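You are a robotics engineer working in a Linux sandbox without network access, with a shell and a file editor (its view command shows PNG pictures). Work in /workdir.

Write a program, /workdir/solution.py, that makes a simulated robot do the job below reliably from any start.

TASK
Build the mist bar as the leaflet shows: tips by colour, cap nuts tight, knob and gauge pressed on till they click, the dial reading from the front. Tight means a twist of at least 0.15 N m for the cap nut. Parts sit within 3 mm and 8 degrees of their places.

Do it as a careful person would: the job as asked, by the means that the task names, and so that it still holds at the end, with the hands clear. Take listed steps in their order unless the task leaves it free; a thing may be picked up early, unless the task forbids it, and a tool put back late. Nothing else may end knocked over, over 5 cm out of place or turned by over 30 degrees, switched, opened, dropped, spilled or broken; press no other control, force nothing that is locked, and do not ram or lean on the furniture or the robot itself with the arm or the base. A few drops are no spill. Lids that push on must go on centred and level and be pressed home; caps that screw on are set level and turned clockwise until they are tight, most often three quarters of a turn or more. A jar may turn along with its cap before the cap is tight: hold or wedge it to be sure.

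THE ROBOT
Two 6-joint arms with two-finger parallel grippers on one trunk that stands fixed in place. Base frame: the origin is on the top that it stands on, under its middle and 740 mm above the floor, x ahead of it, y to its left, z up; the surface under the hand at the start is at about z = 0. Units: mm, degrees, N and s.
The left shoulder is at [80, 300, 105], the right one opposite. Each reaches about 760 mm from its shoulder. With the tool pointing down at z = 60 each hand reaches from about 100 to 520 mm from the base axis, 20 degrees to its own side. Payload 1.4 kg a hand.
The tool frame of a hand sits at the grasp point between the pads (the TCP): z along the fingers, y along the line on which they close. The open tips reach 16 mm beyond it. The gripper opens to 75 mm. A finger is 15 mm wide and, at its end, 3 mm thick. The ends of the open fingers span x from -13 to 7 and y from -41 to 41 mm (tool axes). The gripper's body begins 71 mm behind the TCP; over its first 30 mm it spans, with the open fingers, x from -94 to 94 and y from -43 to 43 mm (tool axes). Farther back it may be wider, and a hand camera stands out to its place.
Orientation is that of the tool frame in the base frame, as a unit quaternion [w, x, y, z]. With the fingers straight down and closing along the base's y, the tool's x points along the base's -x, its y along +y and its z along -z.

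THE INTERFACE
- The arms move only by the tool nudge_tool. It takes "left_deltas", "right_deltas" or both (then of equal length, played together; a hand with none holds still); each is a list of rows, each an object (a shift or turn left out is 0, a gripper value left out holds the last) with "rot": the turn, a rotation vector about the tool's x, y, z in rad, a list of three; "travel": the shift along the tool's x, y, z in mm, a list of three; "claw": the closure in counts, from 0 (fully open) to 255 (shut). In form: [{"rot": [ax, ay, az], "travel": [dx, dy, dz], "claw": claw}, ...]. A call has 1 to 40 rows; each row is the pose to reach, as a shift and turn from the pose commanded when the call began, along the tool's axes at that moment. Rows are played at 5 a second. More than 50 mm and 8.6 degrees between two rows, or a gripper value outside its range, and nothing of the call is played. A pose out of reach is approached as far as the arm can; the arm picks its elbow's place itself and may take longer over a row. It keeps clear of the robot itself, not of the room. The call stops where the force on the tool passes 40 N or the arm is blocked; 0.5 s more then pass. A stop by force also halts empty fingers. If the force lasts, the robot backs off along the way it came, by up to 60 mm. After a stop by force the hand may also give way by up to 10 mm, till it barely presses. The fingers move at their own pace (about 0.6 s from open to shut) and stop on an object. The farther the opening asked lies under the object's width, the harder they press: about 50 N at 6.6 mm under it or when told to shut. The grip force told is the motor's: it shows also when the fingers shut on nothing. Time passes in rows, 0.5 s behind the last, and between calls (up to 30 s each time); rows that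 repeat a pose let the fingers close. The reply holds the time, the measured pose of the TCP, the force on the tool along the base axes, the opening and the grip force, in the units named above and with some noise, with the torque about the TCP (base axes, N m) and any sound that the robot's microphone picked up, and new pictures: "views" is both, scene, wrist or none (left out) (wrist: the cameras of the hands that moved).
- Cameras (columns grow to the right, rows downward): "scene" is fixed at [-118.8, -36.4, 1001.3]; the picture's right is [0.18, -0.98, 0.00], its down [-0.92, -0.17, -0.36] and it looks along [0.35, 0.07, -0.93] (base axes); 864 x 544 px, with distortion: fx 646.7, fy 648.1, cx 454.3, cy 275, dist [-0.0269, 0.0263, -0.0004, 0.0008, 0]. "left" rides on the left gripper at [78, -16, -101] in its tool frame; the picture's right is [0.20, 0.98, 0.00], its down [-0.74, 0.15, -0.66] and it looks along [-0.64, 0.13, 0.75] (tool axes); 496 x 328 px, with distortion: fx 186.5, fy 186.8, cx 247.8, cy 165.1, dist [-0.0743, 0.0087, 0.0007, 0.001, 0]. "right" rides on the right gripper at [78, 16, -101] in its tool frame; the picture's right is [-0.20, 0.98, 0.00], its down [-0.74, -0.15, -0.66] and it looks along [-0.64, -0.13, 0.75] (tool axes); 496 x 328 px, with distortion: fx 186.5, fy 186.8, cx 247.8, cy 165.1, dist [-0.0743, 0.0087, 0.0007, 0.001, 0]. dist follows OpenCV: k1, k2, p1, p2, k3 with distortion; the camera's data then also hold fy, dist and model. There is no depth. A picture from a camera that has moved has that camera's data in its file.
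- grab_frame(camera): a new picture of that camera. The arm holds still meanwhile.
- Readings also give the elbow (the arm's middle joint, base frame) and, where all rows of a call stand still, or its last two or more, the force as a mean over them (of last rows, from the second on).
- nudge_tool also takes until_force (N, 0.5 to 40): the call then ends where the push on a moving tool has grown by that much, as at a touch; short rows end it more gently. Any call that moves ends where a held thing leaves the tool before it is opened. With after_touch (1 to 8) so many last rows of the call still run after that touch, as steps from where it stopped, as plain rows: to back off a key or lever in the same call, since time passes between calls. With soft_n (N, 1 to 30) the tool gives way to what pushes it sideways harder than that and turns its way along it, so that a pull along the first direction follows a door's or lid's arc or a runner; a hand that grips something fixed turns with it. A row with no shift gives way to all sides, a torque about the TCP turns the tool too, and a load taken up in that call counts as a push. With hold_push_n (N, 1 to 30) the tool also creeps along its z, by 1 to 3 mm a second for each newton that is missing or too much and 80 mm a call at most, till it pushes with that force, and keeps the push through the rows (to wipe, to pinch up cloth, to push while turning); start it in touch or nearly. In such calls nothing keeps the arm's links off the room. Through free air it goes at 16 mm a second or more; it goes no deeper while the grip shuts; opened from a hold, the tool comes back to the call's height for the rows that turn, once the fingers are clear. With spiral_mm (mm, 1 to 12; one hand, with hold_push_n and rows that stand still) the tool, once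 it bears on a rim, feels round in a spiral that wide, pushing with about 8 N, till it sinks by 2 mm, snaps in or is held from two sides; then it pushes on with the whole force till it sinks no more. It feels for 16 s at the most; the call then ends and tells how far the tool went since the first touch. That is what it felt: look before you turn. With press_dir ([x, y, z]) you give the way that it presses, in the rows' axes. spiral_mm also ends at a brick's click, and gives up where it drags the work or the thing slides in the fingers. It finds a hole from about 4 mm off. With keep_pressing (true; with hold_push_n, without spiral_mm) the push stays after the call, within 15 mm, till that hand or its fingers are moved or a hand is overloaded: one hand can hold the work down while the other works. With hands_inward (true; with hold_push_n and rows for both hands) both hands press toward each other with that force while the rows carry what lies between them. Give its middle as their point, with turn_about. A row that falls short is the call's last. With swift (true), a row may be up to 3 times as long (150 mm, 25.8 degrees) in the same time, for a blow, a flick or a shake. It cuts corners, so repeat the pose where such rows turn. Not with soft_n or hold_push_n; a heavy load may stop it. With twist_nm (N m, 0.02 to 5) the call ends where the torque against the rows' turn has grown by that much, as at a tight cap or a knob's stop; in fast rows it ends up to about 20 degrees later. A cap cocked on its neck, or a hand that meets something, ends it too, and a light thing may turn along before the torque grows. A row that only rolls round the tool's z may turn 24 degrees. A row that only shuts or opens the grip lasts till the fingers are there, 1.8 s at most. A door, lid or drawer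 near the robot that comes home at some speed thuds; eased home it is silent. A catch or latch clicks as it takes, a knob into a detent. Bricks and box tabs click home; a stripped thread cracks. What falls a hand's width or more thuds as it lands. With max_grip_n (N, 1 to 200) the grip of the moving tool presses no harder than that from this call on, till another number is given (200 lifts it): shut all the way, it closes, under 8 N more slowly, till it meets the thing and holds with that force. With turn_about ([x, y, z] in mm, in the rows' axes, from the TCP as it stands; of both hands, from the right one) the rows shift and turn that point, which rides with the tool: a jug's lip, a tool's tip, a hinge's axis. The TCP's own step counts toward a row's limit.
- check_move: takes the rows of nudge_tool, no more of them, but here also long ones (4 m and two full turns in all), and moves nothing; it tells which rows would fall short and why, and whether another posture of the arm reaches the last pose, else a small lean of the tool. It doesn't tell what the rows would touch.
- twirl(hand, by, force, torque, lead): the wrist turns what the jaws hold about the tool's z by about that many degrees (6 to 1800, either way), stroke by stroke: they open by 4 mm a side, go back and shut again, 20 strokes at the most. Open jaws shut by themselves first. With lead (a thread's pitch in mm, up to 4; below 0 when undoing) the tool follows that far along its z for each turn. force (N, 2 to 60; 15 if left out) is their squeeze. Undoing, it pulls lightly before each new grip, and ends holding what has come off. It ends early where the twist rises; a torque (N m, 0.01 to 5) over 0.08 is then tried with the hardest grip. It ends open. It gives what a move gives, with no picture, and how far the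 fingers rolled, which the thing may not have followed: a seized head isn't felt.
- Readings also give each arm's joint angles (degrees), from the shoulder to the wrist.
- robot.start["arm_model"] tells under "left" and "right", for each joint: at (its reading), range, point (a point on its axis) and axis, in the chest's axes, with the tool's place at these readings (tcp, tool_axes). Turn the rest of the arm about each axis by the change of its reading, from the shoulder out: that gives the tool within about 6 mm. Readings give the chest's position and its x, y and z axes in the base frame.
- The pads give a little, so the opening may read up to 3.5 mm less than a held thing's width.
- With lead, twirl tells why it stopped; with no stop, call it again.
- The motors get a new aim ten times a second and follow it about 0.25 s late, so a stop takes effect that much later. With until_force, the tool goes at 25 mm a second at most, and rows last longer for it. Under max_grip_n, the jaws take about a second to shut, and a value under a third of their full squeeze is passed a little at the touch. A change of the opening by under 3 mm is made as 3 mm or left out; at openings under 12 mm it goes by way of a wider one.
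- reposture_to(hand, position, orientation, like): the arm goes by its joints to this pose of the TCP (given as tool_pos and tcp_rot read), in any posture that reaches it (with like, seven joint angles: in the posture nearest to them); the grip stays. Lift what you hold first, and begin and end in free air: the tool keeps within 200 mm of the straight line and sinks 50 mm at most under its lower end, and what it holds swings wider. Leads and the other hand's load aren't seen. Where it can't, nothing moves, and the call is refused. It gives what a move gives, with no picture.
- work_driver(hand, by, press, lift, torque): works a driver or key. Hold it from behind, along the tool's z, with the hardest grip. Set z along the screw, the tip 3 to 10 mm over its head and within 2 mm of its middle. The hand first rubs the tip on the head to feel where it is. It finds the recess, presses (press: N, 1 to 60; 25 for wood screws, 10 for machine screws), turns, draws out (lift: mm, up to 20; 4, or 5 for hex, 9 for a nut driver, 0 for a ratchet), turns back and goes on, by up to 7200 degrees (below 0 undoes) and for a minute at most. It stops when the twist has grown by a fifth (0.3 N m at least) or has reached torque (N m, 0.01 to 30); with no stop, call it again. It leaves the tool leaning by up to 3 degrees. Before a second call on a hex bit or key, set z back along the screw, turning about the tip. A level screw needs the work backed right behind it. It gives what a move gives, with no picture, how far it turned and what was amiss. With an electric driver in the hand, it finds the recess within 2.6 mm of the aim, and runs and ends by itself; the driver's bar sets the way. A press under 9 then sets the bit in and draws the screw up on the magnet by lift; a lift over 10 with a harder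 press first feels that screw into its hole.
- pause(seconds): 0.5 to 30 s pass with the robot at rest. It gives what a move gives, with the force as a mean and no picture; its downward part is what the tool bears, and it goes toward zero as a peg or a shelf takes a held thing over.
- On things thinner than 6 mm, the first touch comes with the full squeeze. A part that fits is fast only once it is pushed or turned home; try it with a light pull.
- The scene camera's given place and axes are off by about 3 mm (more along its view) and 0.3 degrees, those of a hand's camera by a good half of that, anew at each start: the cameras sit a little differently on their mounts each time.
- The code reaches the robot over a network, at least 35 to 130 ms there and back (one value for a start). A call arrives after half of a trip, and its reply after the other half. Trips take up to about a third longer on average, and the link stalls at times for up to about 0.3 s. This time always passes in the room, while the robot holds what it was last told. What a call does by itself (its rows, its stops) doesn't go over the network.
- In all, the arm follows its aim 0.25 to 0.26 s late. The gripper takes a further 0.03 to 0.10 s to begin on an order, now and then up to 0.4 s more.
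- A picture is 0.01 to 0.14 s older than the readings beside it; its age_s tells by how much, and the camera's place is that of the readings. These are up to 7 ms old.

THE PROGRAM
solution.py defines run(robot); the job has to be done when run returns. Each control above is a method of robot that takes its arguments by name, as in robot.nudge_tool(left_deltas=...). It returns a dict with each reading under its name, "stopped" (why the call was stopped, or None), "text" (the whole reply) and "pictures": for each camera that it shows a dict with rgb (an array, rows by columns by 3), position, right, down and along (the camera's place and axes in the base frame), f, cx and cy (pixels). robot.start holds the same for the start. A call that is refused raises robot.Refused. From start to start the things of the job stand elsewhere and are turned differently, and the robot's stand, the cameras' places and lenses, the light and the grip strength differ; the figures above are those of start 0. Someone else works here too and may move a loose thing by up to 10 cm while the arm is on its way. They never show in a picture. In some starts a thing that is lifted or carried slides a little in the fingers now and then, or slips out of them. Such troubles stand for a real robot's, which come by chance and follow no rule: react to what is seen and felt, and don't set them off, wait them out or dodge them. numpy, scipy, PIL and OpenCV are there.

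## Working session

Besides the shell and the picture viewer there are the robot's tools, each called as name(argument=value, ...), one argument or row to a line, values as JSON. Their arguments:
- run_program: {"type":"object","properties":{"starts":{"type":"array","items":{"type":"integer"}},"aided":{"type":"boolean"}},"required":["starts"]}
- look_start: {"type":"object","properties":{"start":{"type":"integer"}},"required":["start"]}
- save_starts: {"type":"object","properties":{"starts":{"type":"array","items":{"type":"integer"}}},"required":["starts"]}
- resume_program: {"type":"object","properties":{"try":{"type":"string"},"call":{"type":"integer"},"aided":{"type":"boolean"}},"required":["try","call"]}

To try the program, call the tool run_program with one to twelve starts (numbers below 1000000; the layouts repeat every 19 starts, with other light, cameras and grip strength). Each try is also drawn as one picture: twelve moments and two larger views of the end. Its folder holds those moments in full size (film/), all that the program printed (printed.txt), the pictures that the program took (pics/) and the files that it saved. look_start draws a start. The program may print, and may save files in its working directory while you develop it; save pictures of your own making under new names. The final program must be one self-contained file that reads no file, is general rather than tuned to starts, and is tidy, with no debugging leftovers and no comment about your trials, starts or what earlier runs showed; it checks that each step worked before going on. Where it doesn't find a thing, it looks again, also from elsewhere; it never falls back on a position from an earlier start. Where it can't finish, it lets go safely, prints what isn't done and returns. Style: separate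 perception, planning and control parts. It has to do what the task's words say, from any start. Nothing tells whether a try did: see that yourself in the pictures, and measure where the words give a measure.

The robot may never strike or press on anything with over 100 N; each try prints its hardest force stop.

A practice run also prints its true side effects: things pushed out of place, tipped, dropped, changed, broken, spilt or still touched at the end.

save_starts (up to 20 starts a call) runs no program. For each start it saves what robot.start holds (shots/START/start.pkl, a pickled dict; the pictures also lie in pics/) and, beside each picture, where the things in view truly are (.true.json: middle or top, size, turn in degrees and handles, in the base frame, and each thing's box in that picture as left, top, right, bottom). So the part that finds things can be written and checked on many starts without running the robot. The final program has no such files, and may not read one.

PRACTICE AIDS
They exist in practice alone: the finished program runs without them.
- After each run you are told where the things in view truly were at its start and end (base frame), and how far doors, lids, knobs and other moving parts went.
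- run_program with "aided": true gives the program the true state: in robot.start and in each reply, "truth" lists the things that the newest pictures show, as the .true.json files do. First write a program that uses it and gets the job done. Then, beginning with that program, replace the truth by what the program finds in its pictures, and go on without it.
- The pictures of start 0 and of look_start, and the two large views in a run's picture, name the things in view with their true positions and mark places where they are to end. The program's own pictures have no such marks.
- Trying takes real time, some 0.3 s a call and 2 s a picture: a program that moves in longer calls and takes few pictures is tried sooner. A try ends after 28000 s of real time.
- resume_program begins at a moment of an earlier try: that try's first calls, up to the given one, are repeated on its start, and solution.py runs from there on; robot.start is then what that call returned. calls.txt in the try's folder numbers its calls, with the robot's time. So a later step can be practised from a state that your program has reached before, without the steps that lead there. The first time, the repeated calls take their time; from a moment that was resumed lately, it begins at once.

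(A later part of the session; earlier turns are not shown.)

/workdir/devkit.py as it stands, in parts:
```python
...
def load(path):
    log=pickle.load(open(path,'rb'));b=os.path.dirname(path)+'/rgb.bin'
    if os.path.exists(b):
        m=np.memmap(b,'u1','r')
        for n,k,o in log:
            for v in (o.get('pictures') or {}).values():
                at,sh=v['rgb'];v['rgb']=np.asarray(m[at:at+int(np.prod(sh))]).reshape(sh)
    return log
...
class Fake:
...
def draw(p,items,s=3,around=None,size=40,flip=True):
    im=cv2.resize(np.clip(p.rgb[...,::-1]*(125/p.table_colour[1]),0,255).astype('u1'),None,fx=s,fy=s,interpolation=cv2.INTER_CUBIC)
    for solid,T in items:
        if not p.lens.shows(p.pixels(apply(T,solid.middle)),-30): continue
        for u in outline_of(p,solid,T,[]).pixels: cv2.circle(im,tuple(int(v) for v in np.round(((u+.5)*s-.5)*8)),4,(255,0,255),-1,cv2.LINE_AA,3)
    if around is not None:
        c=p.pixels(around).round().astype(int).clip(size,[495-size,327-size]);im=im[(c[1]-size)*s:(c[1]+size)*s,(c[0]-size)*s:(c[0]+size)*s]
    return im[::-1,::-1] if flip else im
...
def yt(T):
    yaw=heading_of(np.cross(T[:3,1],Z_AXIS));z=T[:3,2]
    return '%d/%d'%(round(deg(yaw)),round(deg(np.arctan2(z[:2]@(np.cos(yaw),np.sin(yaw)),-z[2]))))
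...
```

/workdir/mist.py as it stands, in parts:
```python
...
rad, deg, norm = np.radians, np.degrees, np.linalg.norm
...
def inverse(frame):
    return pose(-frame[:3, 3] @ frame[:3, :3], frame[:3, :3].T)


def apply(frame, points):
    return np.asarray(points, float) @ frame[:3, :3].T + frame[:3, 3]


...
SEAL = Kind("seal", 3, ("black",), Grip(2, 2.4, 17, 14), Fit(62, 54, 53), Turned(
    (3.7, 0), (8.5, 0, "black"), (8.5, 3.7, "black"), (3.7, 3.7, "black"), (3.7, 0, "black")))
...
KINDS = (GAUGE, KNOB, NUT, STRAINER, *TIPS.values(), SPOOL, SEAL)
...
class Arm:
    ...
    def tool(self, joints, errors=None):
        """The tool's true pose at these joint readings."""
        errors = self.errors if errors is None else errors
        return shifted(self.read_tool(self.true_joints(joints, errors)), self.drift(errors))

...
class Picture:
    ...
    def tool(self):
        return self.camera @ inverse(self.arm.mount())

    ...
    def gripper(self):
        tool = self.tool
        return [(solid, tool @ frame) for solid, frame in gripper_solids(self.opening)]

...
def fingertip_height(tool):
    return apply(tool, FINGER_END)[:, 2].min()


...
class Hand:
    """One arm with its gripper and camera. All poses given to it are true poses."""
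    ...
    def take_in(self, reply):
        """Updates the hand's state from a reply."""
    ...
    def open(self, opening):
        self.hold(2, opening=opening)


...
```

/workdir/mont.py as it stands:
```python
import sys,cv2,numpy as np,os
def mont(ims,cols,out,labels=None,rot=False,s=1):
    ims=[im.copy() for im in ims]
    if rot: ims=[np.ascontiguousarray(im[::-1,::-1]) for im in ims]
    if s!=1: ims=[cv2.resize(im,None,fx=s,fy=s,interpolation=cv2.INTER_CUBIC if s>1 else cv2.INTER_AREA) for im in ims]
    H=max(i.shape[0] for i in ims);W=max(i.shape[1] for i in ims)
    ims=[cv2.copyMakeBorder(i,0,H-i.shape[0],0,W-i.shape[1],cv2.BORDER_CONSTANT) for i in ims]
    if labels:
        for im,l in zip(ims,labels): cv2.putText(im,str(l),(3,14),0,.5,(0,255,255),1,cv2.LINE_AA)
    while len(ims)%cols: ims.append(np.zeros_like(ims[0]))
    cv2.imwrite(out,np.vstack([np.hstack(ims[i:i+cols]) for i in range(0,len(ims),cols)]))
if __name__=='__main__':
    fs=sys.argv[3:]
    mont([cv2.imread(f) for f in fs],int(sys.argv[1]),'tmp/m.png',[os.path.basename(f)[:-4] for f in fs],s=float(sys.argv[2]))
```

```bash
cd /workdir; cat > zx.py <<'E'
import sys,re
from devkit import *
ims=[]
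for run in sys.argv[1:]:
    log=load(f'runs/{run}/log.pkl');txt=open(f'runs/{run}/log.txt',errors='ignore').read()
    print(run,'closed ok',re.findall(r'closed (1[0-9]\.\d) mid \[[^\]]*\] T\([^)]*\) t\d+ z(?:0|1\d)-(?:4|1\d)\n',txt))
    for m in list(re.finditer(r'TROUBLE the fingers did not close on the seal (\d+)',txt))[:5]:
        c=int(m.group(1));side=log[c-1][1]['hand'];h=Hand(Fake(log[0][2]),side)
        n=[n for n in pickle.load(open(f'runs/{run}/notes.pkl','rb')) if n['call']<c and n['side']==side][-1];h.arm.errors=n['errors'];out=[]
        for i in range(n['call'],c):
            h.take_in(log[i][2]);o=log[i][2];t=min([t for t in o['truth'] if 'seal' in t['name']],key=lambda t:norm(t['centre']-h.tool[:3,3]),default=None)
            out.append('w%.1f f%.0f tip%.1f Fz%.0f'%(h.opening,o[side+'_grip_force'],fingertip_height(h.tool),o[side+'_force'][2]))
            if i==n['call']: ims.append(draw(h.picture,h.picture.gripper()[:1]+h.picture.gripper()[2:3],4,apply(h.tool,(0,0,14)),30));rel=apply(inverse(h.tool),np.array(t['centre'])-(1.3,.3,0))
        print(' ',c,yt(h.tool),rel,*out,sep=' | ')
mont(ims,7,'tmp/m.png',s=.85)
E
OMP_NUM_THREADS=1 python zx.py 037_start48 037_start50 037_start51 037_start52 037_start49 037_start47
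```

```text
037_start48 closed ok ['15.2']
  | 199 | 75/-1 | [-0.63 -1.64 15.22] | w30.9 f0 tip1.1 Fz1 | w30.9 f0 tip0.6 Fz1 | w13.4 f3 tip0.4 Fz1 | w10.3 f20 tip0.5 Fz1
  | 238 | 105/-1 | [ 2.41  0.19 14.61] | w30.9 f0 tip0.5 Fz0 | w30.9 f0 tip0.1 Fz3 | w16.1 f1 tip0.4 Fz0 | w10.1 f16 tip0.5 Fz-0
  | 282 | 15/-1 | [-4.43 -1.26 17.44] | w30.9 f0 tip3.4 Fz0 | w30.9 f0 tip3.0 Fz1 | w16.0 f0 tip3.3 Fz-1 | w0.0 f36 tip3.8 Fz0
  | 324 | 45/9 | [ 0.5  -2.49 15.9 ] | w30.9 f0 tip0.9 Fz1 | w30.9 f0 tip0.3 Fz2 | w16.0 f1 tip0.4 Fz0 | w10.7 f14 tip0.5 Fz0
  | 371 | -14/-1 | [-3.12 -0.31 17.93] | w25.0 f0 tip3.9 Fz1 | w25.0 f0 tip3.1 Fz2 | w16.0 f0 tip4.2 Fz0 | w0.0 f34 tip4.1 Fz1
037_start50 closed ok ['16.2']
  | 165 | -165/-10 | [-3.05 -0.06 16.88] | w25.0 f0 tip2.0 Fz0 | w25.0 f0 tip1.6 Fz1 | w12.0 f7 tip2.0 Fz-1
  | 207 | -165/-10 | [-1.75 -0.72 17.22] | w25.0 f0 tip2.1 Fz-1 | w25.0 f0 tip1.6 Fz1 | w12.1 f7 tip1.6 Fz3
  | 249 | 1/29 | [ 4.23 -2.28 18.69] | w31.2 f0 tip3.0 Fz0 | w31.2 f0 tip2.9 Fz1 | w12.2 f6 tip2.3 Fz0
  | 294 | 0/50 | [22.97 -4.05 31.73] | w30.9 f0 tip24.4 Fz9 | w30.9 f0 tip25.2 Fz5 | w7.0 f0 tip25.9 Fz-1 | w0.0 f21 tip25.4 Fz0
  | 341 | 0/42 | [-1.95 -1.37 25.87] | w30.9 f0 tip3.3 Fz-0 | w30.9 f0 tip1.4 Fz1 | w13.0 f0 tip1.7 Fz-0 | w0.0 f31 tip1.4 Fz0
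037_start51 closed ok ['16.0', '11.0']
  | 154 | 0/36 | [ 4.77  0.27 16.47] | w31.0 f0 tip1.1 Fz1 | w31.0 f0 tip0.8 Fz2 | w16.6 f3 tip1.4 Fz-0 | w11.0 f15 tip0.9 Fz-0
  | 196 | 0/35 | [-3.15  2.29 24.63] | w31.0 f0 tip3.2 Fz-2 | w31.0 f0 tip1.4 Fz0 | w13.1 f0 tip1.0 Fz0 | w0.0 f33 tip0.3 Fz0
  | 235 | 0/36 | [ 4.75  1.05 16.34] | w31.0 f0 tip1.0 Fz2 | w31.0 f0 tip0.8 Fz2 | w16.0 f1 tip1.4 Fz0 | w11.0 f14 tip1.2 Fz1
  | 278 | 0/36 | [-1.29  1.05 23.99] | w31.0 f0 tip3.6 Fz-0 | w31.0 f0 tip2.2 Fz1 | w16.0 f0 tip1.6 Fz-1 | w0.0 f34 tip2.1 Fz0
  | 321 | -1/45 | [21.1   0.23 31.82] | w30.8 f0 tip23.1 Fz11 | w31.0 f0 tip24.0 Fz4 | w12.8 f0 tip24.1 Fz0 | w0.0 f43 tip23.4 Fz-1
037_start52 closed ok ['16.2']
  | 187 | -45/9 | [ 3.25  0.79 15.35] | w30.6 f0 tip0.8 Fz-2 | w30.6 f0 tip0.3 Fz2 | w15.6 f0 tip0.6 Fz1 | w12.0 f9 tip0.6 Fz0
  | 230 | 60/19 | [ 5.96 -1.12 17.47] | w30.9 f0 tip3.0 Fz1 | w30.9 f0 tip2.3 Fz1 | w13.5 f3 tip2.0 Fz-1 | w10.5 f14 tip3.0 Fz-0
  | 272 | -15/10 | [ 4.71  0.67 15.4 ] | w30.9 f0 tip1.0 Fz0 | w30.9 f0 tip0.4 Fz4 | w16.2 f1 tip0.7 Fz0 | w11.1 f13 tip0.2 Fz1
  | 315 | 90/19 | [ 5.51 -1.81 17.41] | w30.9 f0 tip2.8 Fz0 | w30.9 f0 tip2.1 Fz2 | w16.5 f0 tip2.2 Fz0 | w10.8 f12 tip2.1 Fz0
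  | 361 | -75/8 | [ 3.28  0.77 15.87] | w30.9 f0 tip1.3 Fz-0 | w30.9 f0 tip0.3 Fz2 | w15.9 f0 tip0.8 Fz-1 | w10.2 f15 tip0.5 Fz0
037_start49 closed ok ['16.4', '11.2']
  | 161 | -45/-1 | [-4.56 -0.35 16.58] | w31.0 f0 tip2.6 Fz1 | w31.0 f0 tip1.9 Fz2 | w16.1 f1 tip1.9 Fz-0 | w10.8 f13 tip2.0 Fz0
  | 199 | 0/0 | [-0.3  -2.25 14.65] | w31.0 f0 tip0.6 Fz-1 | w31.0 f0 tip0.1 Fz3 | w16.4 f2 tip0.2 Fz-1 | w11.2 f13 tip0.2 Fz1
037_start47 closed ok ['16.2', '11.4', '10.8']
  | 309 | 75/-1 | [-0.7  -0.45 17.99] | w30.9 f0 tip3.9 Fz-0 | w30.9 f0 tip3.6 Fz3 | w14.1 f5 tip3.7 Fz0 | w10.8 f13 tip4.2 Fz0
```

View /workdir/tmp/m.png

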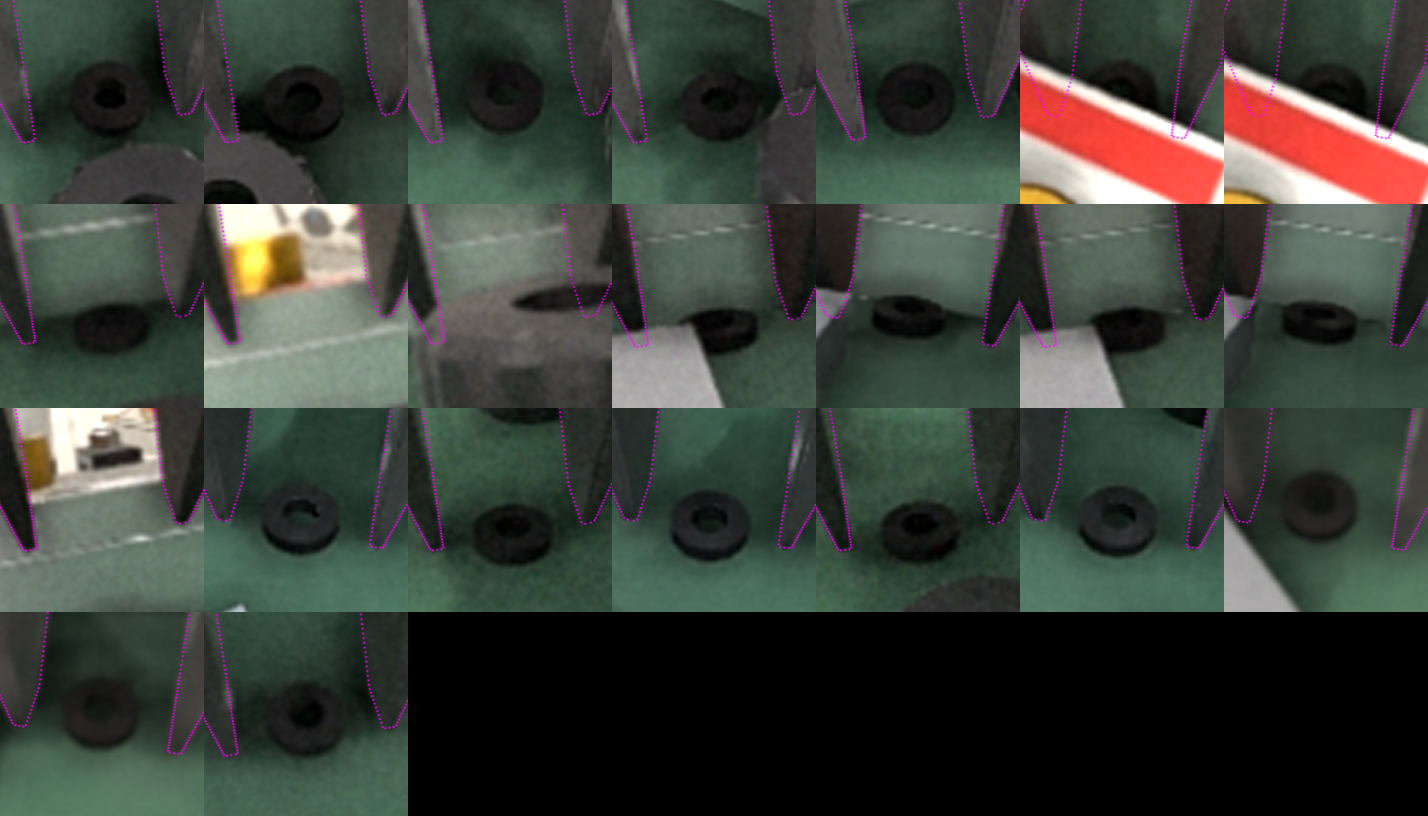

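```bash
cd /workdir; cat > zy.py <<'E'
import sys,re
from devkit import *
for run in sys.argv[1:]:
    log=load(f'runs/{run}/log.pkl');N=pickle.load(open(f'runs/{run}/notes.pkl','rb'))
    for n in N:
        if n['tag']=='closed' and KINDS[n['kind']] is SEAL:
            s=n['side'];print(run,n['call'],'z%.0f'%n['part'][2,3],' '.join('%.1f/%.0f'%(o[s+'_width'],o[s+'_grip_force']) for _,_,o in log[n['call']-2:n['call']+14]))
E
OMP_NUM_THREADS=1 python zy.py 034_start31 034_start33 037_start47 037_start49;  awk '/FORCED DROP seal/{p=1} /^yellow/{p=0} p' runs/037_start47/log.txt | grep -av "propped\|track" | cut -c1-170 | head -32
```

```text
034_start31 130 z12 16.1/1 15.8/15 15.8/15 15.8/15 15.8/14 15.8/14 15.8/14 15.8/15 15.8/15 15.8/15 15.8/15 15.8/14 15.8/14 15.8/15 15.8/14 15.8/15
034_start31 164 z12 31.0/0 15.5/7 15.2/14 15.2/15 15.2/14 15.2/14 15.2/14 15.2/15 15.2/14 15.2/14 15.2/14 15.2/15 15.2/15 15.2/14 15.2/14 15.2/15
034_start31 199 z14 15.9/0 15.3/13 15.3/12 15.3/12 15.3/12 15.3/12 15.3/12 15.3/12 15.3/12 15.3/12 15.3/12 15.3/12 15.3/12 15.3/12 15.3/13 15.3/12
034_start33 138 z13 31.0/0 15.8/16 15.8/16 15.8/16 15.8/16 15.8/16 15.8/16 15.8/16 15.8/15 15.8/16 15.8/16 15.8/16 15.8/16 15.8/15 15.8/16 15.8/16
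034_start33 175 z13 16.3/4 15.9/15 15.9/16 15.9/15 15.9/15 15.8/16 15.8/15 15.8/15 15.8/15 15.8/15 15.8/15 15.8/15 15.8/15 15.8/15 15.8/15 15.8/15
034_start33 213 z12 15.9/1 15.8/17 15.8/17 15.8/17 15.8/17 15.8/17 15.8/17 15.8/17 15.8/17 15.8/17 15.8/17 15.8/18 15.8/17 15.8/17 15.8/17 15.8/17
037_start47 127 z14 15.9/3 16.2/9 16.2/9 16.2/10 16.2/9 16.2/10 60.0/0 44.1/0 24.3/0 1.8/0 0.0/43 0.0/42 0.0/42 0.0/42 0.0/42 0.0/43
037_start47 174 z1 30.9/0 15.6/10 11.4/12 11.4/12 11.4/12 11.4/12 11.1/12 11.1/12 11.1/12 11.1/12 11.1/12 11.1/12 11.1/13 11.1/12 11.4/13 11.1/12
037_start47 348 z3 30.9/0 15.9/8 10.8/12 10.8/13 10.8/12 10.8/13 10.8/13 10.8/13 10.8/12 10.8/13 10.8/13 10.8/13 10.8/13 10.8/12 10.8/13 10.8/12
037_start49 108 z13 17.4/0 16.4/10 16.4/10 16.4/10 16.4/10 16.4/11 59.8/0 41.9/0 26.7/0 11.8/0 0.0/0 0.0/0 0.0/0 0.0/0 0.0/0 0.0/0
037_start49 237 z-0 31.0/0 14.9/7 11.2/13 11.2/14 11.2/13 11.2/13 11.2/13 11.2/13 11.2/13 11.2/13 11.2/13 11.2/14 11.2/13 11.2/14 10.8/13 11.2/13
FORCED DROP seal [315.57 -64.16 104.01]
TROUBLE dropped 136
LOOK AGAIN 139
seal 2 right 0/30 30/30 cost 14.6 [326.68 -62.11   1.85] -> [ 375.9  -160.51   53.  ] call 164
  floor 1.0 err 0.8 [-3.1, -2.1, 4.7]
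  take tries 1 miss [-0.   -0.07  0.38]
  closed 11.4 mid [ 5.8  -0.33 15.14] T(3.9 0.5 -0.6) t0 z0-4
   slip? 1.03/1.03 [-0.03  0.06  0.11] 0 T(3.3 0.2 -0.4) t1 z28-32
   slip? 1.13/1.13 [-0.27 -0.22 -0.23] 0 T(2.2 0.6 0.5) t1 z88-92
  carry 30/30 180
   hover 4 (0.1 -4.3 -1.8) lean 2 T(-0.6 1.0 0.4) t2 z63-68
   rim z -0.2 then (-0.5 -3.9 0.0) T(-1.7 0.6 0.2) t2 z62-66
   hover 2 (-0.0 -0.2 -3.3) lean 1 T(-1.0 0.6 0.8) t1 z65-70
  peck 2.1 [1.6, -0.1, 2.7]
   hover 7 (-0.2 -0.1 -1.5) lean 2 T(-1.2 0.7 0.7) t1 z64-68
  peck 2.1 [0.2, 1.2, 2.0]
   slip? 1.08/1.16 [-0.13  0.09 -1.15] 30 T(1.5 0.2 -0.0) t6 z62-68
   hover 4 (-0.9 0.5 -2.8) lean 31 T(-1.9 0.8 -0.4) t5 z63-69
  peck 1.5 [-4.9, -1.4, 1.3]
   hover 1 (-0.6 -2.8 -3.7) lean 31 T(-1.8 1.1 -0.3) t8 z64-71
   rim z -0.9 then (-3.0 -2.6 0.0) T(-3.4 0.8 0.5) t6 z61-68
   hover 2 (-0.7 0.2 -3.0) lean 31 T(-3.9 0.6 1.4) t6 z64-71
  peck 2.5 [-0.5, -0.3, 1.0]
   hover 4 (0.0 0.2 -2.1) lean 31 T(-4.1 1.2 1.3) t2 z64-69
  peck 1.4 [-2.5, -1.8, 1.3]
   slip? 1.23/1.23 [ 0.21 -0.02  0.14] -0 T(-0.9 -0.4 1.5) t3 z66-71
   hover 3 (0.5 -0.5 -3.6) lean 31 T(-4.4 1.0 1.8) t3 z66-71
  peck 1.5 [0.1, -0.8, 1.5]
   slip? 1.18/1.18 [-0.04 -0.04 -0.03] -0 T(-0.5 -1.7 1.5) t3 z65-70
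   slip? 1.21/1.22 [-0.3  -0.08 -0.46] 7 T(-1.4 -0.8 1.3) t3 z65-69
   hover 2 (0.3 -0.4 -2.7) lean 38 T(-4.8 1.0 0.8) t3 z65-69
  peck 1.5 [-1.5, -0.6, 3.6]
```

```bash
cd /workdir; cat > zz.py <<'E'
import sys,re
from devkit import *
ims=[]
for a in sys.argv[1:]:
    run,cs=a.split(':');log=load(f'runs/{run}/log.pkl');N=pickle.load(open(f'runs/{run}/notes.pkl','rb'))
    for c in map(int,cs.split(',')):
        n=[n for n in N if n['call']>=c][0];h=Hand(Fake(log[0][2]),n['side']);h.arm.errors=n['errors'];h.take_in(log[n['call']][2]);g=h.picture.gripper()
        ims.append(draw(h.picture,[],6,apply(h.tool,(0,0,12)),24))
mont(ims,5,'tmp/m.png',s=1)
E
OMP_NUM_THREADS=1 python zz.py 037_start47:127,128,174,175,180,348,349 037_start49:237,238,244;  awk '/FORCED DROP seal/{p=1} /^yellow/{p=0} p' runs/037_start47/log.txt | grep -av "propped\|track\|slip" | cut -c1-170 | tail -24;  awk '/FORCED DROP seal/{p=1} /^yellow/{p=0} p' runs/037_start49/log.txt | grep -av "propped\|track\|slip" | cut -c1-170 | tail -14
```

```text
   hover 4 (-0.5 0.1 -2.1) lean 0 T(-0.8 -1.0 1.0) t1 z64-69
  peck 0.8 [-1.2, -0.4, 0.8]
   hover 2 (-0.9 0.5 -2.9) lean 0 T(-0.7 -1.4 1.3) t2 z65-70
  peck 1.0 [0.6, -0.1, 3.1]
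   hover 6 (-1.7 0.4 -2.8) lean 0 T(-0.6 -1.0 0.4) t1 z65-70
  peck 0.6 [0.3, 0.7, 3.8]
   hover 1 (-0.9 0.0 -2.8) lean 1 T(-0.3 -0.6 0.3) t1 z65-69
  peck 1.8 [-0.6, 0.2, 1.3]
   hover 3 (-1.2 -0.2 -1.8) lean 1 T(-0.7 -0.8 0.4) t0 z64-69
  peck 1.5 [1.1, -0.9, 0.8]
   hover 1 (-1.0 -0.4 -2.0) lean 2 T(-1.3 -1.5 1.2) t0 z65-69
  peck 2.0 [-0.1, -0.1, 2.3]
   hover 2 (-1.0 0.3 -3.4) lean 2 T(-0.5 -0.2 0.7) t0 z66-70
  peck 2.1 [0.2, 0.2, 1.9]
  carry 60/-1 421
   hover 2 (0.1 -3.4 -2.6) lean 1 T(-0.8 -1.3 0.6) t2 z65-70
   rim z 0.9 then (1.7 -4.2 0.1) T(0.3 -1.2 0.2) t1 z62-66
  STOP stopped in row 1 (right hand): the held thing left the tool; the commanded pose is now the 429
TROUBLE the right hand was stopped in row 1 (right hand): the held thing left the tool; the commanded pose is now the measured one 429
LOOK AGAIN 432
   seen_on 0.91 0.29 -3.7
   seen_on 0.90 0.29 -3.8
   seen_on 1.13 0.57 -0.6
   seen_on 1.20 0.58 0.1
  closed 11.2 mid [-2.53 -0.42 15.6 ] T(1.3 -1.6 0.3) t180 z0-4
  carry 60/-10 243
   hover 3 (0.2 -4.3 -3.3) lean 2 T(-0.8 0.6 -0.1) t179 z65-70
   rim z 3.1 then (0.2 -4.2 0.0) T(-1.3 1.7 0.2) t178 z62-66
   hover 3 (-0.2 0.6 -3.4) lean 1 T(-1.0 1.1 0.8) t180 z66-70
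  peck -1.0 [-6.6, 0.7, 1.5]
   rim z -2.6 then (0.2 0.5 0.0) T(-1.1 1.9 0.2) t179 z62-66
   hover 5 (0.0 0.7 -2.5) lean 2 T(-0.7 1.1 0.6) t179 z64-69
  peck 1.5 [0.4, -0.5, 3.8]
   hover 6 (-1.1 0.5 -1.4) lean 3 T(-1.9 1.0 0.7) t179 z64-68
  peck 6.7 [-1.0, -0.3, -0.3]
  sunk 1 -0.8 tips 55.1 T(-0.7 0.5 2.0) t177 z54-59
  home? T(-0.7 0.4 0.1) t180 z53-57 yaw -82
   seen_on 1.23 0.43 0.0
```

View /workdir/tmp/m.png

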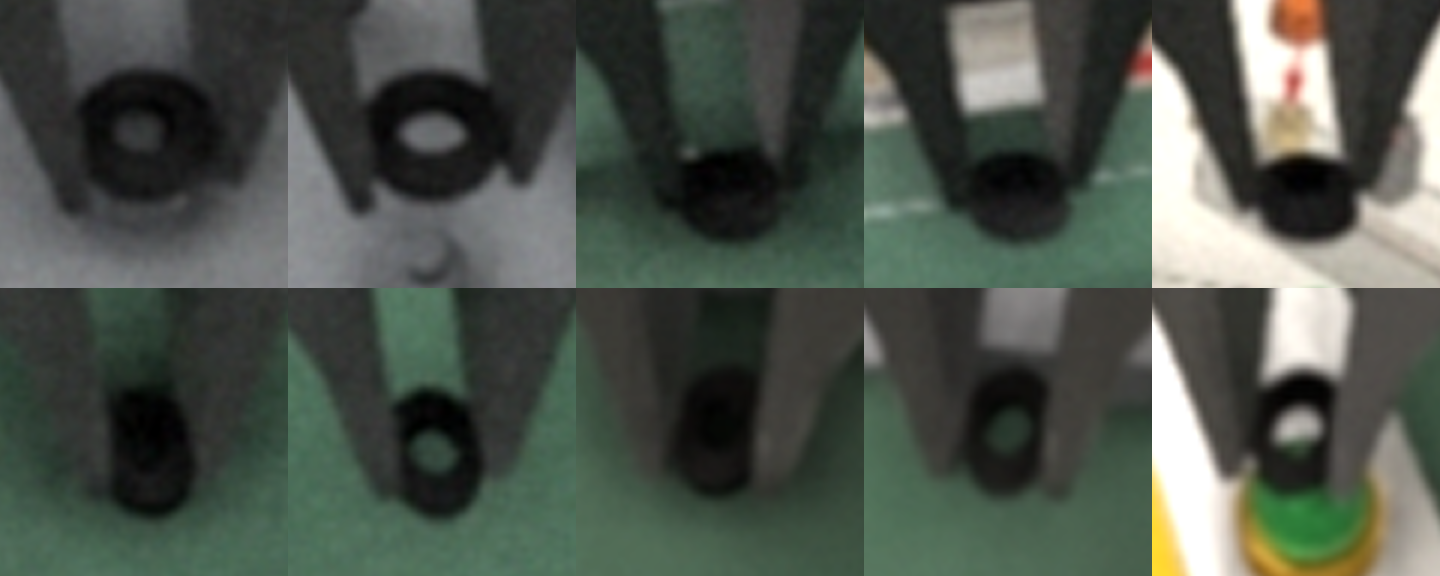

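```bash
cd /workdir; sed -n '234,238p' runs/037_start49/calls.txt | cut -c1-150; cat > solution.py <<'E'
def run(robot):
    side='left'
    def go(w,n,**k):
        r=robot.nudge_tool(**{side+'_deltas':[{'claw':int(round(255*(1-w/75)))}]*n},views='none',**k);return '%.1f/%.1f'%(r[side+'_width'],r[side+'_grip_force'])
    print(robot.start['left_width'],robot.start['right_width'],robot.start['left_tool_pos'],robot.start['right_tool_pos'])
    side='left' if robot.start['left_tool_pos'][2]<robot.start['right_tool_pos'][2] else 'right'
    for f in (1,2,3,4,6,9):
        print('force',f,[go(0,3,max_grip_n=f) for _ in range(5)]);go(25,3)
    for w in (16.5,16,15.5,15,14.5,14):
        print('ask',w,[go(w,3,max_grip_n=14) for _ in range(3)]);go(25,3)
E
```

```text
234 616.3 s nudge_tool
235 617.4 s nudge_tool
236 618.6 s nudge_tool
237 619.4 s nudge_tool
238 621.3 s nudge_tool
```

resume_program(
  try="037_start49",
  call=235,
)

```text
start 49: the program ran to its end; ended at 698 s after 60 calls; force stops 0; side effects: none; picture: runs/038_start49/film.png
truly, at the start (base frame, mm): green strainer middle [173.0, 456.0, 18.0], turned 79.0 degrees; black seal middle [242.0, 508.0, 14.0], turned -88.0 degrees; green strainer middle [416.0, 314.0, 18.0], turned 137.0 degrees; black seal middle [245.0, 453.0, 14.0], turned -88.0 degrees; yellow spray tip middle [115.0, 204.0, 13.0], turned -110.0 degrees; green strainer middle [302.0, 309.0, 18.0], turned 96.0 degrees; black seal middle [247.0, 398.0, 14.0], turned -88.0 degrees; blue spray tip middle [93.0, 140.0, 13.0], turned 11.0 degrees; brass valve spool middle [281.0, -41.0, 19.0], turned 169.0 degrees; cap nut middle [212.0, 319.0, 13.0], turned -75.0 degrees; cap nut middle [282.0, 247.0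, 13.0], turned -100.0 degrees; cap nut middle [289.0, 188.0, 13.0], turned -57.0 degrees; orange valve knob middle [389.0, 567.0, 9.0], turned 23.0 degrees; pressure gauge middle [139.0, 94.0, 23.0], turned -110.0 degrees; strainer board middle [271.0, 454.0, 9.0], turned -88.0 degrees
truly, at the end (base frame, mm): green strainer middle [311.0, 293.0, 8.0], turned -47.0 degrees; black seal middle [242.0, 508.0, 14.0], turned -88.0 degrees; green strainer middle [416.0, 314.0, 18.0], turned 137.0 degrees; black seal middle [305.0, 346.0, 2.0], turned -68.0 degrees; yellow spray tip middle [115.0, 204.0, 13.0], turned -110.0 degrees; green strainer middle [377.0, 240.0, 44.0], turned 127.0 degrees; black seal middle [247.0, 398.0, 14.0], turned -88.0 degrees; blue spray tip middle [93.0, 140.0, 13.0], turned 11.0 degrees; cap nut middle [212.0, 319.0, 13.0], turned -75.0 degrees; cap nut middle [282.0, 247.0, 13.0], turned -100.0 degrees; cap nut middle [289.0, 188.0, 13.0], turned -57.0 degrees; orange valve knob middle [389.0, 567.0, 9.0], turned 23.0 degrees; pressure gauge middle [139.0, 94.0, 23.0], turned -110.0 degrees; strainer board middle [271.0, 454.0, 9.0], turned -88.0 degrees; tip board middle [126.0, 141.0, 7.0], turned -110.0 degrees; leaflet middle [587.0, 366.0, 133.0], turned -84.0 degrees
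31.0 0.0 [301.0, 346.9, 16.5] [230.9, -360.1, 140.3]
force 1 ['16.1/0.6', '16.1/1.1', '16.1/1.3', '16.1/0.7', '16.1/0.7']
force 2 ['15.5/1.6', '15.5/1.6', '15.5/1.5', '15.5/1.6', '15.5/1.6']
force 3 ['14.3/3.1', '14.3/3.2', '14.3/3.0', '14.3/3.2', '14.3/3.8']
force 4 ['13.3/5.1', '13.3/5.2', '13.3/4.4', '13.3/4.3', '13.3/5.0']
force 6 ['12.1/4.3', '12.4/5.6', '12.4/5.7', '12.4/5.6', '12.4/5.2']
force 9 ['11.8/7.8', '11.8/7.8', '11.8/8.0', '11.8/7.8', '11.8/7.8']
ask 16.5 ['15.8/0.0', '15.8/0.0', '15.8/0.2']
ask 16 ['16.1/0.2', '16.1/0.0', '16.1/0.0']
ask 15.5 ['16.1/0.1', '16.1/0.1', '16.1/0.1']
ask 15 ['16.4/0.0', '16.4/0.0', '16.4/0.0']
ask 14.5 ['13.9/2.5', '13.9/2.3', '13.9/2.5']
ask 14 ['15.8/0.1', '15.8/0.1', '15.8/0.1']
```

```bash
cd /workdir; for s in 51 52; do awk '/FORCED DROP gauge/{p=1} p' runs/037_start$s/log.txt | grep -av "propped\|seen_on" | cut -c1-150 | head -75; echo; done
```

```text
FORCED DROP gauge [ 348.33 -380.05  127.45]
TROUBLE dropped 735
LOOK AGAIN 738
gauge 4 right 55/24 -120/-29 cost 0.6 [ 358.89 -291.33   47.13] -> [ 176. -512.    0.] call 760
   track 0.89 (-6.9 -5.0 -0.0) T?
   track 0.66 (-8.5 0.2 -0.0) T?
TROUBLE the gauge is not where it was 765
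LOOK AGAIN 770
gauge 4 right 15/0 15/0 cost 2.1 [ 375.06 -285.71   54.11] -> [ 375.06 -285.71   34.  ] call 794
   track 0.00 (0.0 0.0 0.0) T?
TROUBLE the gauge is not where it was 798
LOOK AGAIN 803
gauge 4 right -15/46 -135/-43 cost 13.0 [ 360.72 -270.12   51.74] -> [ 146.74 -525.26   20.28] call 820
   track 0.00 (0.0 0.0 0.0) T?
TROUBLE the gauge is not where it was 824
LOOK AGAIN 829
gauge 4 right 30/46 -135/-43 cost 10.6 [ 287.7  -366.05   22.74] -> [ 258.74 -589.26   20.28] call 853
   track 0.87 (10.0 0.7 0.0) T(-8.1 -2.5 7.3) t149 z0-60
   track 0.92 (2.7 -0.4 0.0) T(-10.6 -3.6 7.3) t149 z0-60 old
   track 0.92 (0.0 0.2 0.0) T(-10.5 -3.8 7.3) t149 z0-60 old
   track 0.92 (-0.1 0.0 -0.0) T(-10.4 -3.8 7.3) t149 z0-60 old
   track 0.92 (0.1 -0.0 0.0) T(-10.5 -3.8 7.3) t149 z0-60 old
   track 0.92 (-0.1 0.0 -0.0) T(-10.4 -3.8 7.3) t149 z0-60 old
   track 0.92 (0.1 -0.0 0.0) T(-10.5 -3.8 7.3) t149 z0-60 old
   track 0.92 (-0.1 0.0 -0.0) T(-10.4 -3.8 7.3) t149 z0-60 old
  take tries 5 miss [ 0.37 -0.29 -2.93]
TROUBLE the fingers did not close on the gauge 870
LOOK AGAIN 873
gauge 4 right -78/24 15/-29 cost 0.5 [ 262.02 -393.19   18.13] -> [128. -64.   0.] call 896
   track 0.87 (-2.2 3.7 -0.0) T(-1.2 10.3 5.9) t166 z0-48
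   track 0.91 (-0.0 -2.8 0.0) T(1.5 11.0 5.9) t166 z0-48
   track 0.78 (5.7 2.4 0.0) T(-2.4 15.8 5.9) t166 z0-48
   track 0.73 (-3.6 -3.8 -0.0) T(2.1 13.2 5.9) t166 z0-48
   track 0.77 (-0.8 0.8 -0.0) T(1.6 12.2 5.9) t166 z0-48
   track 0.79 (-0.2 -0.2 -0.0) T(1.8 12.1 5.9) t166 z0-48
   track 0.78 (1.1 0.1 0.0) T(1.5 13.2 5.9) t166 z0-48
  take tries 5 miss [ 0.31 -0.74  0.1 ]
  closed 39.8 mid [-6.58  1.3  19.2 ] T(-3.5 12.2 4.9) t167 z-1-47
   slip? 0.58/0.62 [26.7   0.26 19.5 ] 46 T(-3.0 9.1 26.0) t168 z29-76
   slip? 0.54/0.54 [ 0.64 -0.2   0.1 ] -0 T(0.3 -4.3 24.5) t168 z104-153
  carry 60/16 914
  put down 1.41 [ 0.  0. -1.] T(0.2 -0.6 0.2) t180 z0-38
gauge 4 left 45/-36 -90/53 cost 14.5 [120.79 -71.39  18.75] -> [128.     2.75  20.28] call 922
   track 1.63 (-1.2 0.6 0.0) T(1.4 -0.2 0.2) t180 z0-38
   track 1.65 (-0.6 -0.4 -0.0) T(1.6 0.5 0.2) t180 z0-38
   track 1.64 (0.3 0.0 0.0) T(1.4 0.3 0.2) t180 z0-38
   track 1.65 (0.8 -0.6 -0.0) T(0.5 0.1 0.2) t180 z0-38
   track 1.64 (-0.1 0.0 0.0) T(0.6 0.2 0.2) t180 z0-38
   track 1.65 (0.8 0.1 -0.0) T(0.0 -0.4 0.2) t180 z0-38
   track 1.63 (0.2 0.0 -0.0) T(-0.1 -0.6 0.2) t180 z0-38
   track 1.64 (-1.8 0.7 0.0) T(1.7 0.2 0.2) t180 z0-38
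  take tries 5 miss [ -0.99   6.79 -11.07]
  closed 39.4 mid [-2.64  2.01  8.11] T(5.7 -3.8 0.2) t180 z0-38
   slip? 1.14/1.20 [-0.55 -2.46  0.39] -0 T(1.4 0.6 1.1) t180 z26-65
   slip? 1.41/1.41 [-0.13 -0.22 -0.48] 0 T(0.9 3.0 -1.9) t93 z80-125
  carry -90/51 942
  put down 1.19 [ 0.03 -1.   -0.01] T(1.9 2.7 -0.0) t90 z0-41
gauge 4 right 92/46 0/-45 cost 7.3 [127.1  -16.67  20.04] -> [128. -16.   0.] call 950
   track 0.97 (4.9 -0.4 0.0) T(1.7 -2.3 -0.0) t90 z0-41
   track 0.99 (-0.4 -0.1 -0.0) T(1.6 -1.9 -0.0) t90 z0-41 old
   track 0.97 (-0.1 -0.2 -0.0) T(1.4 -1.8 -0.0) t90 z0-41 old
  take tries 1 miss [ 0.98 -0.01  0.26]
  closed 39.8 mid [-8.35 -1.58 18.02] T(0.4 -1.8 -0.0) t90 z0-40
   slip? 1.13/1.13 [-1.97  1.4  -1.82] 0 T(1.2 -2.1 -2.3) t89 z26-67
   slip? 1.66/1.66 [ 0.77 -0.06  1.36] 0 T(1.8 2.0 1.9) t7 z83-127
  carry 0/-45 963
  put down 1.85 [0. 0. 1.] T(3.9 0.9 0.2) t0 z0-38
gauge 4 right 45/0 -45/0 cost 3.3 [129.15 -14.86  18.75] -> [ 375.06 -285.71   34.  ] call 971
   track 1.78 (2.8 -1.4 0.0) T(0.9 -0.1 0.2) t0 z0-38
   track 1.66 (0.6 -0.3 0.0) T(0.3 -0.3 0.2) t0 z0-38
   track 1.55 (-0.3 0.1 -0.0) T(0.6 -0.2 0.2) t0 z0-38
  take tries 1 miss [0.12 0.29 0.14]
  closed 39.1 mid [-0.76 -0.71 17.64] T(0.6 -0.2 0.2) t0 z0-38
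   slip? 1.02/1.02 [ 0.51 -0.05 -0.64] -0 T(0.4 1.6 -0.8) t0 z28-66
   slip? 1.26/1.26 [ 0.32  0.43 -0.82] -0 T(0.9 0.3 3.2) t1 z92-131

FORCED DROP gauge [ 354.34 -117.64  128.8 ]
TROUBLE dropped 810
LOOK AGAIN 813
gauge 4 right -31/24 0/-29 cost 0.5 [ 409.75 -237.04   14.14] -> [144. -48.   0.] call 840
   track 1.64 (-5.6 1.0 -0.0) T(1.6 -6.6 0.9) t51 z-17-47
   track 1.76 (1.7 2.4 0.0) T(-1.1 -7.8 0.9) t51 z-17-47
   track 1.43 (-1.7 -4.4 -0.0) T(2.0 -4.3 0.9) t52 z-18-47
   track 1.35 (0.7 -0.8 0.0) T(1.7 -3.3 0.9) t52 z-18-47
   track 1.41 (0.0 0.6 -0.0) T(1.4 -3.8 0.9) t52 z-18-47
  take tries 3 miss [-0.05  0.44 -0.08]
  closed 41.7 mid [-4.5   0.3  19.12] T(1.4 -3.8 0.9) t52 z-18-47
   slip? 1.07/1.20 [-20.59  -0.2  -10.46] -45 T(-8.0 -1.1 -3.6) t52 z9-73
   slip? 1.33/1.33 [-0.16 -0.25  0.71] -0 T(-10.4 -3.7 1.8) t21 z88-143
  carry 0/-29 855
  put down 1.46 [0.43 0.68 0.6 ] T(1.5 0.5 0.9) t52 z-13-42
gauge 4 right 58/-12 75/41 cost 0.0 [128.5  -47.49  14.14] -> [128. -48.   0.] call 863
   track 1.56 (1.9 -0.8 0.0) T(-0.2 -0.7 0.9) t52 z-13-42
   track 1.05 (0.5 -0.0 0.0) T(-0.5 -1.0 0.9) t52 z-13-42
   track 1.09 (-1.9 -0.1 -0.0) T(0.4 0.6 0.9) t52 z-13-42
   track 1.07 (-0.3 0.8 -0.0) T(1.3 0.5 0.9) t52 z-13-42
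   track 1.07 (0.3 0.3 0.0) T(1.4 0.1 0.9) t52 z-13-42
   track 1.07 (0.1 -0.5 0.0) T(0.9 0.3 0.9) t52 z-13-42
   track 1.06 (0.1 -0.3 0.0) T(0.6 0.4 0.9) t52 z-13-42
   track 1.05 (0.1 -1.2 0.0) T(-0.6 1.0 0.9) t52 z-13-42
  take tries 5 miss [ 0.16 -0.2  -1.29]
  closed 39.0 mid [ 7.61 -0.69 16.72] T(0.4 1.0 0.9) t52 z-13-42
   slip? 1.15/1.15 [-0.1  -0.05  0.08] -0 T(-0.2 1.0 0.3) t52 z15-71
   slip? 1.39/1.39 [0.03 0.13 0.11] -0 T(-2.7 -1.4 1.5) t1 z84-123
  carry 75/42 880
  REACH 8.796488630387405 ["right hand out of reach, approached as far as the arm can: row 2 (row 2: the arm would meet the robot's body; short by 6.0
  REACH 13.273989672254812 ["right hand out of reach, approached as far as the arm can: row 1 (row 1: the arm would meet the robot's body; short by 6.
TROUBLE the robot refused a move (it found no way there; nothing moved) 884
   slip? 1.28/1.28 [-0.1   0.03  0.24] -0 T(-3.9 -2.2 0.6) t5 z96-138
  carry 60/42 889
  REACH 5.375920835033138 ["right hand out of reach, approached as far as the arm can: row 3 (row 3: the arm would meet the robot's body; short by 4.0
   slip? 1.12/1.12 [ 0.01 -0.03 -0.24] -0 T(1.3 1.2 1.4) t72 z88-141
  carry 0/-34 896
  put down 1.09 [ 1.    0.03 -0.01] T(1.7 1.2 -0.0) t90 z0-40
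LOOK AGAIN 904
gauge 4 left -179/42 150/-49 cost 11.8 [101.62 -80.91  20.04] -> [96. 80.  0.] call 928
   track 0.91 (4.0 0.5 0.0) T(5.3 1.6 -0.0) t90 z0-40
   track 0.90 (0.0 0.1 0.0) T(5.3 1.7 -0.0) t90 z0-40 old
   track 0.92 (-0.1 -0.0 0.0) T(5.2 1.7 -0.0) t90 z0-40 old
  take tries 1 miss [ 0.94 -0.17 -0.07]
  closed 39.3 mid [-8.05  0.42 16.9 ] T(5.2 1.7 -0.0) t90 z0-40
   slip? 0.96/0.96 [-0.72  0.27 -0.15] -0 T(5.3 1.2 -0.8) t90 z26-66
  REACH 46.6460412224209 ["left hand out of reach, approached as far as the arm can: row 12 (row 12: the arm would meet the robot's body; short by 4.0
TROUBLE the left hand does not reach far enough 940
   slip? 1.68/1.68 [-0.34  0.16  0.45] -0 T(2.5 0.8 3.6) t2 z86-126
  carry 30/-49 945
  put down 1.81 [0. 0. 1.] T(2.3 0.2 0.3) t0 z0-38
LOOK AGAIN 953
gauge 4 left -45/-10 -165/-10 cost 7.2 [98.12 64.25 18.75] -> [376.18 -85.76  34.  ] call 978
   track 1.77 (-0.2 0.2 -0.0) T(0.9 -0.5 0.2) t0 z0-38
   track 1.67 (0.6 -0.1 0.0) T(0.6 -0.1 0.2) t0 z0-38
   track 1.66 (0.2 0.3 0.0) T(0.2 -0.1 0.2) t0 z0-38
  take tries 1 miss [ 0.57  0.15 -0.22]
  closed 39.3 mid [-1.87  0.59 19.58] T(0.2 -0.1 0.2) t1 z0-38
   slip? 1.39/1.39 [ 0.01 -0.07 -0.24] -0 T(0.5 0.3 0.3) t1 z27-66
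TROUBLE the gauge can't be set down the way it is held 987
   slip? 1.50/1.50 [-0.08  0.04  0.13] -0 T(0.1 0.5 -0.3) t2 z83-123
  carry -14/-10 992
  put down 1.72 [0. 0. 1.] T(2.0 0.9 0.2) t0 z0-38
LOOK AGAIN 1000
gauge 4 right 106/0 -45/0 cost 1.9 [143.59 -76.82  18.75] -> [376.18 -85.76  34.  ] call 1023
   track 1.74 (-0.2 -1.7 0.0) T(-0.2 -0.5 0.2) t0 z0-38
   track 1.15 (0.1 -0.1 0.0) T(-0.3 -0.6 0.2) t0 z0-38
   track 1.06 (-0.8 0.4 -0.0) T(-0.1 0.3 0.2) t0 z0-38
   track 1.05 (0.6 0.7 0.0) T(0.7 -0.2 0.2) t0 z0-38
   track 1.07 (-0.1 -0.9 0.0) T(-0.2 -0.3 0.2) t0 z0-38
   track 1.05 (-0.3 0.0 -0.0) T(-0.2 0.0 0.2) t0 z0-38
  take tries 4 miss [-0.07  0.02 -0.07]
  closed 39.0 mid [-0.02 -0.71 17.92] T(0.8 0.0 0.2) t0 z0-38
   slip? 0.80/0.80 [ 0.25  0.16 -0.29] -0 T(-0.3 0.6 -0.5) t0 z28-66
   slip? 1.33/1.33 [ 0.24  0.16 -0.61] -0 T(0.2 -0.3 3.6) t1 z91-130
```

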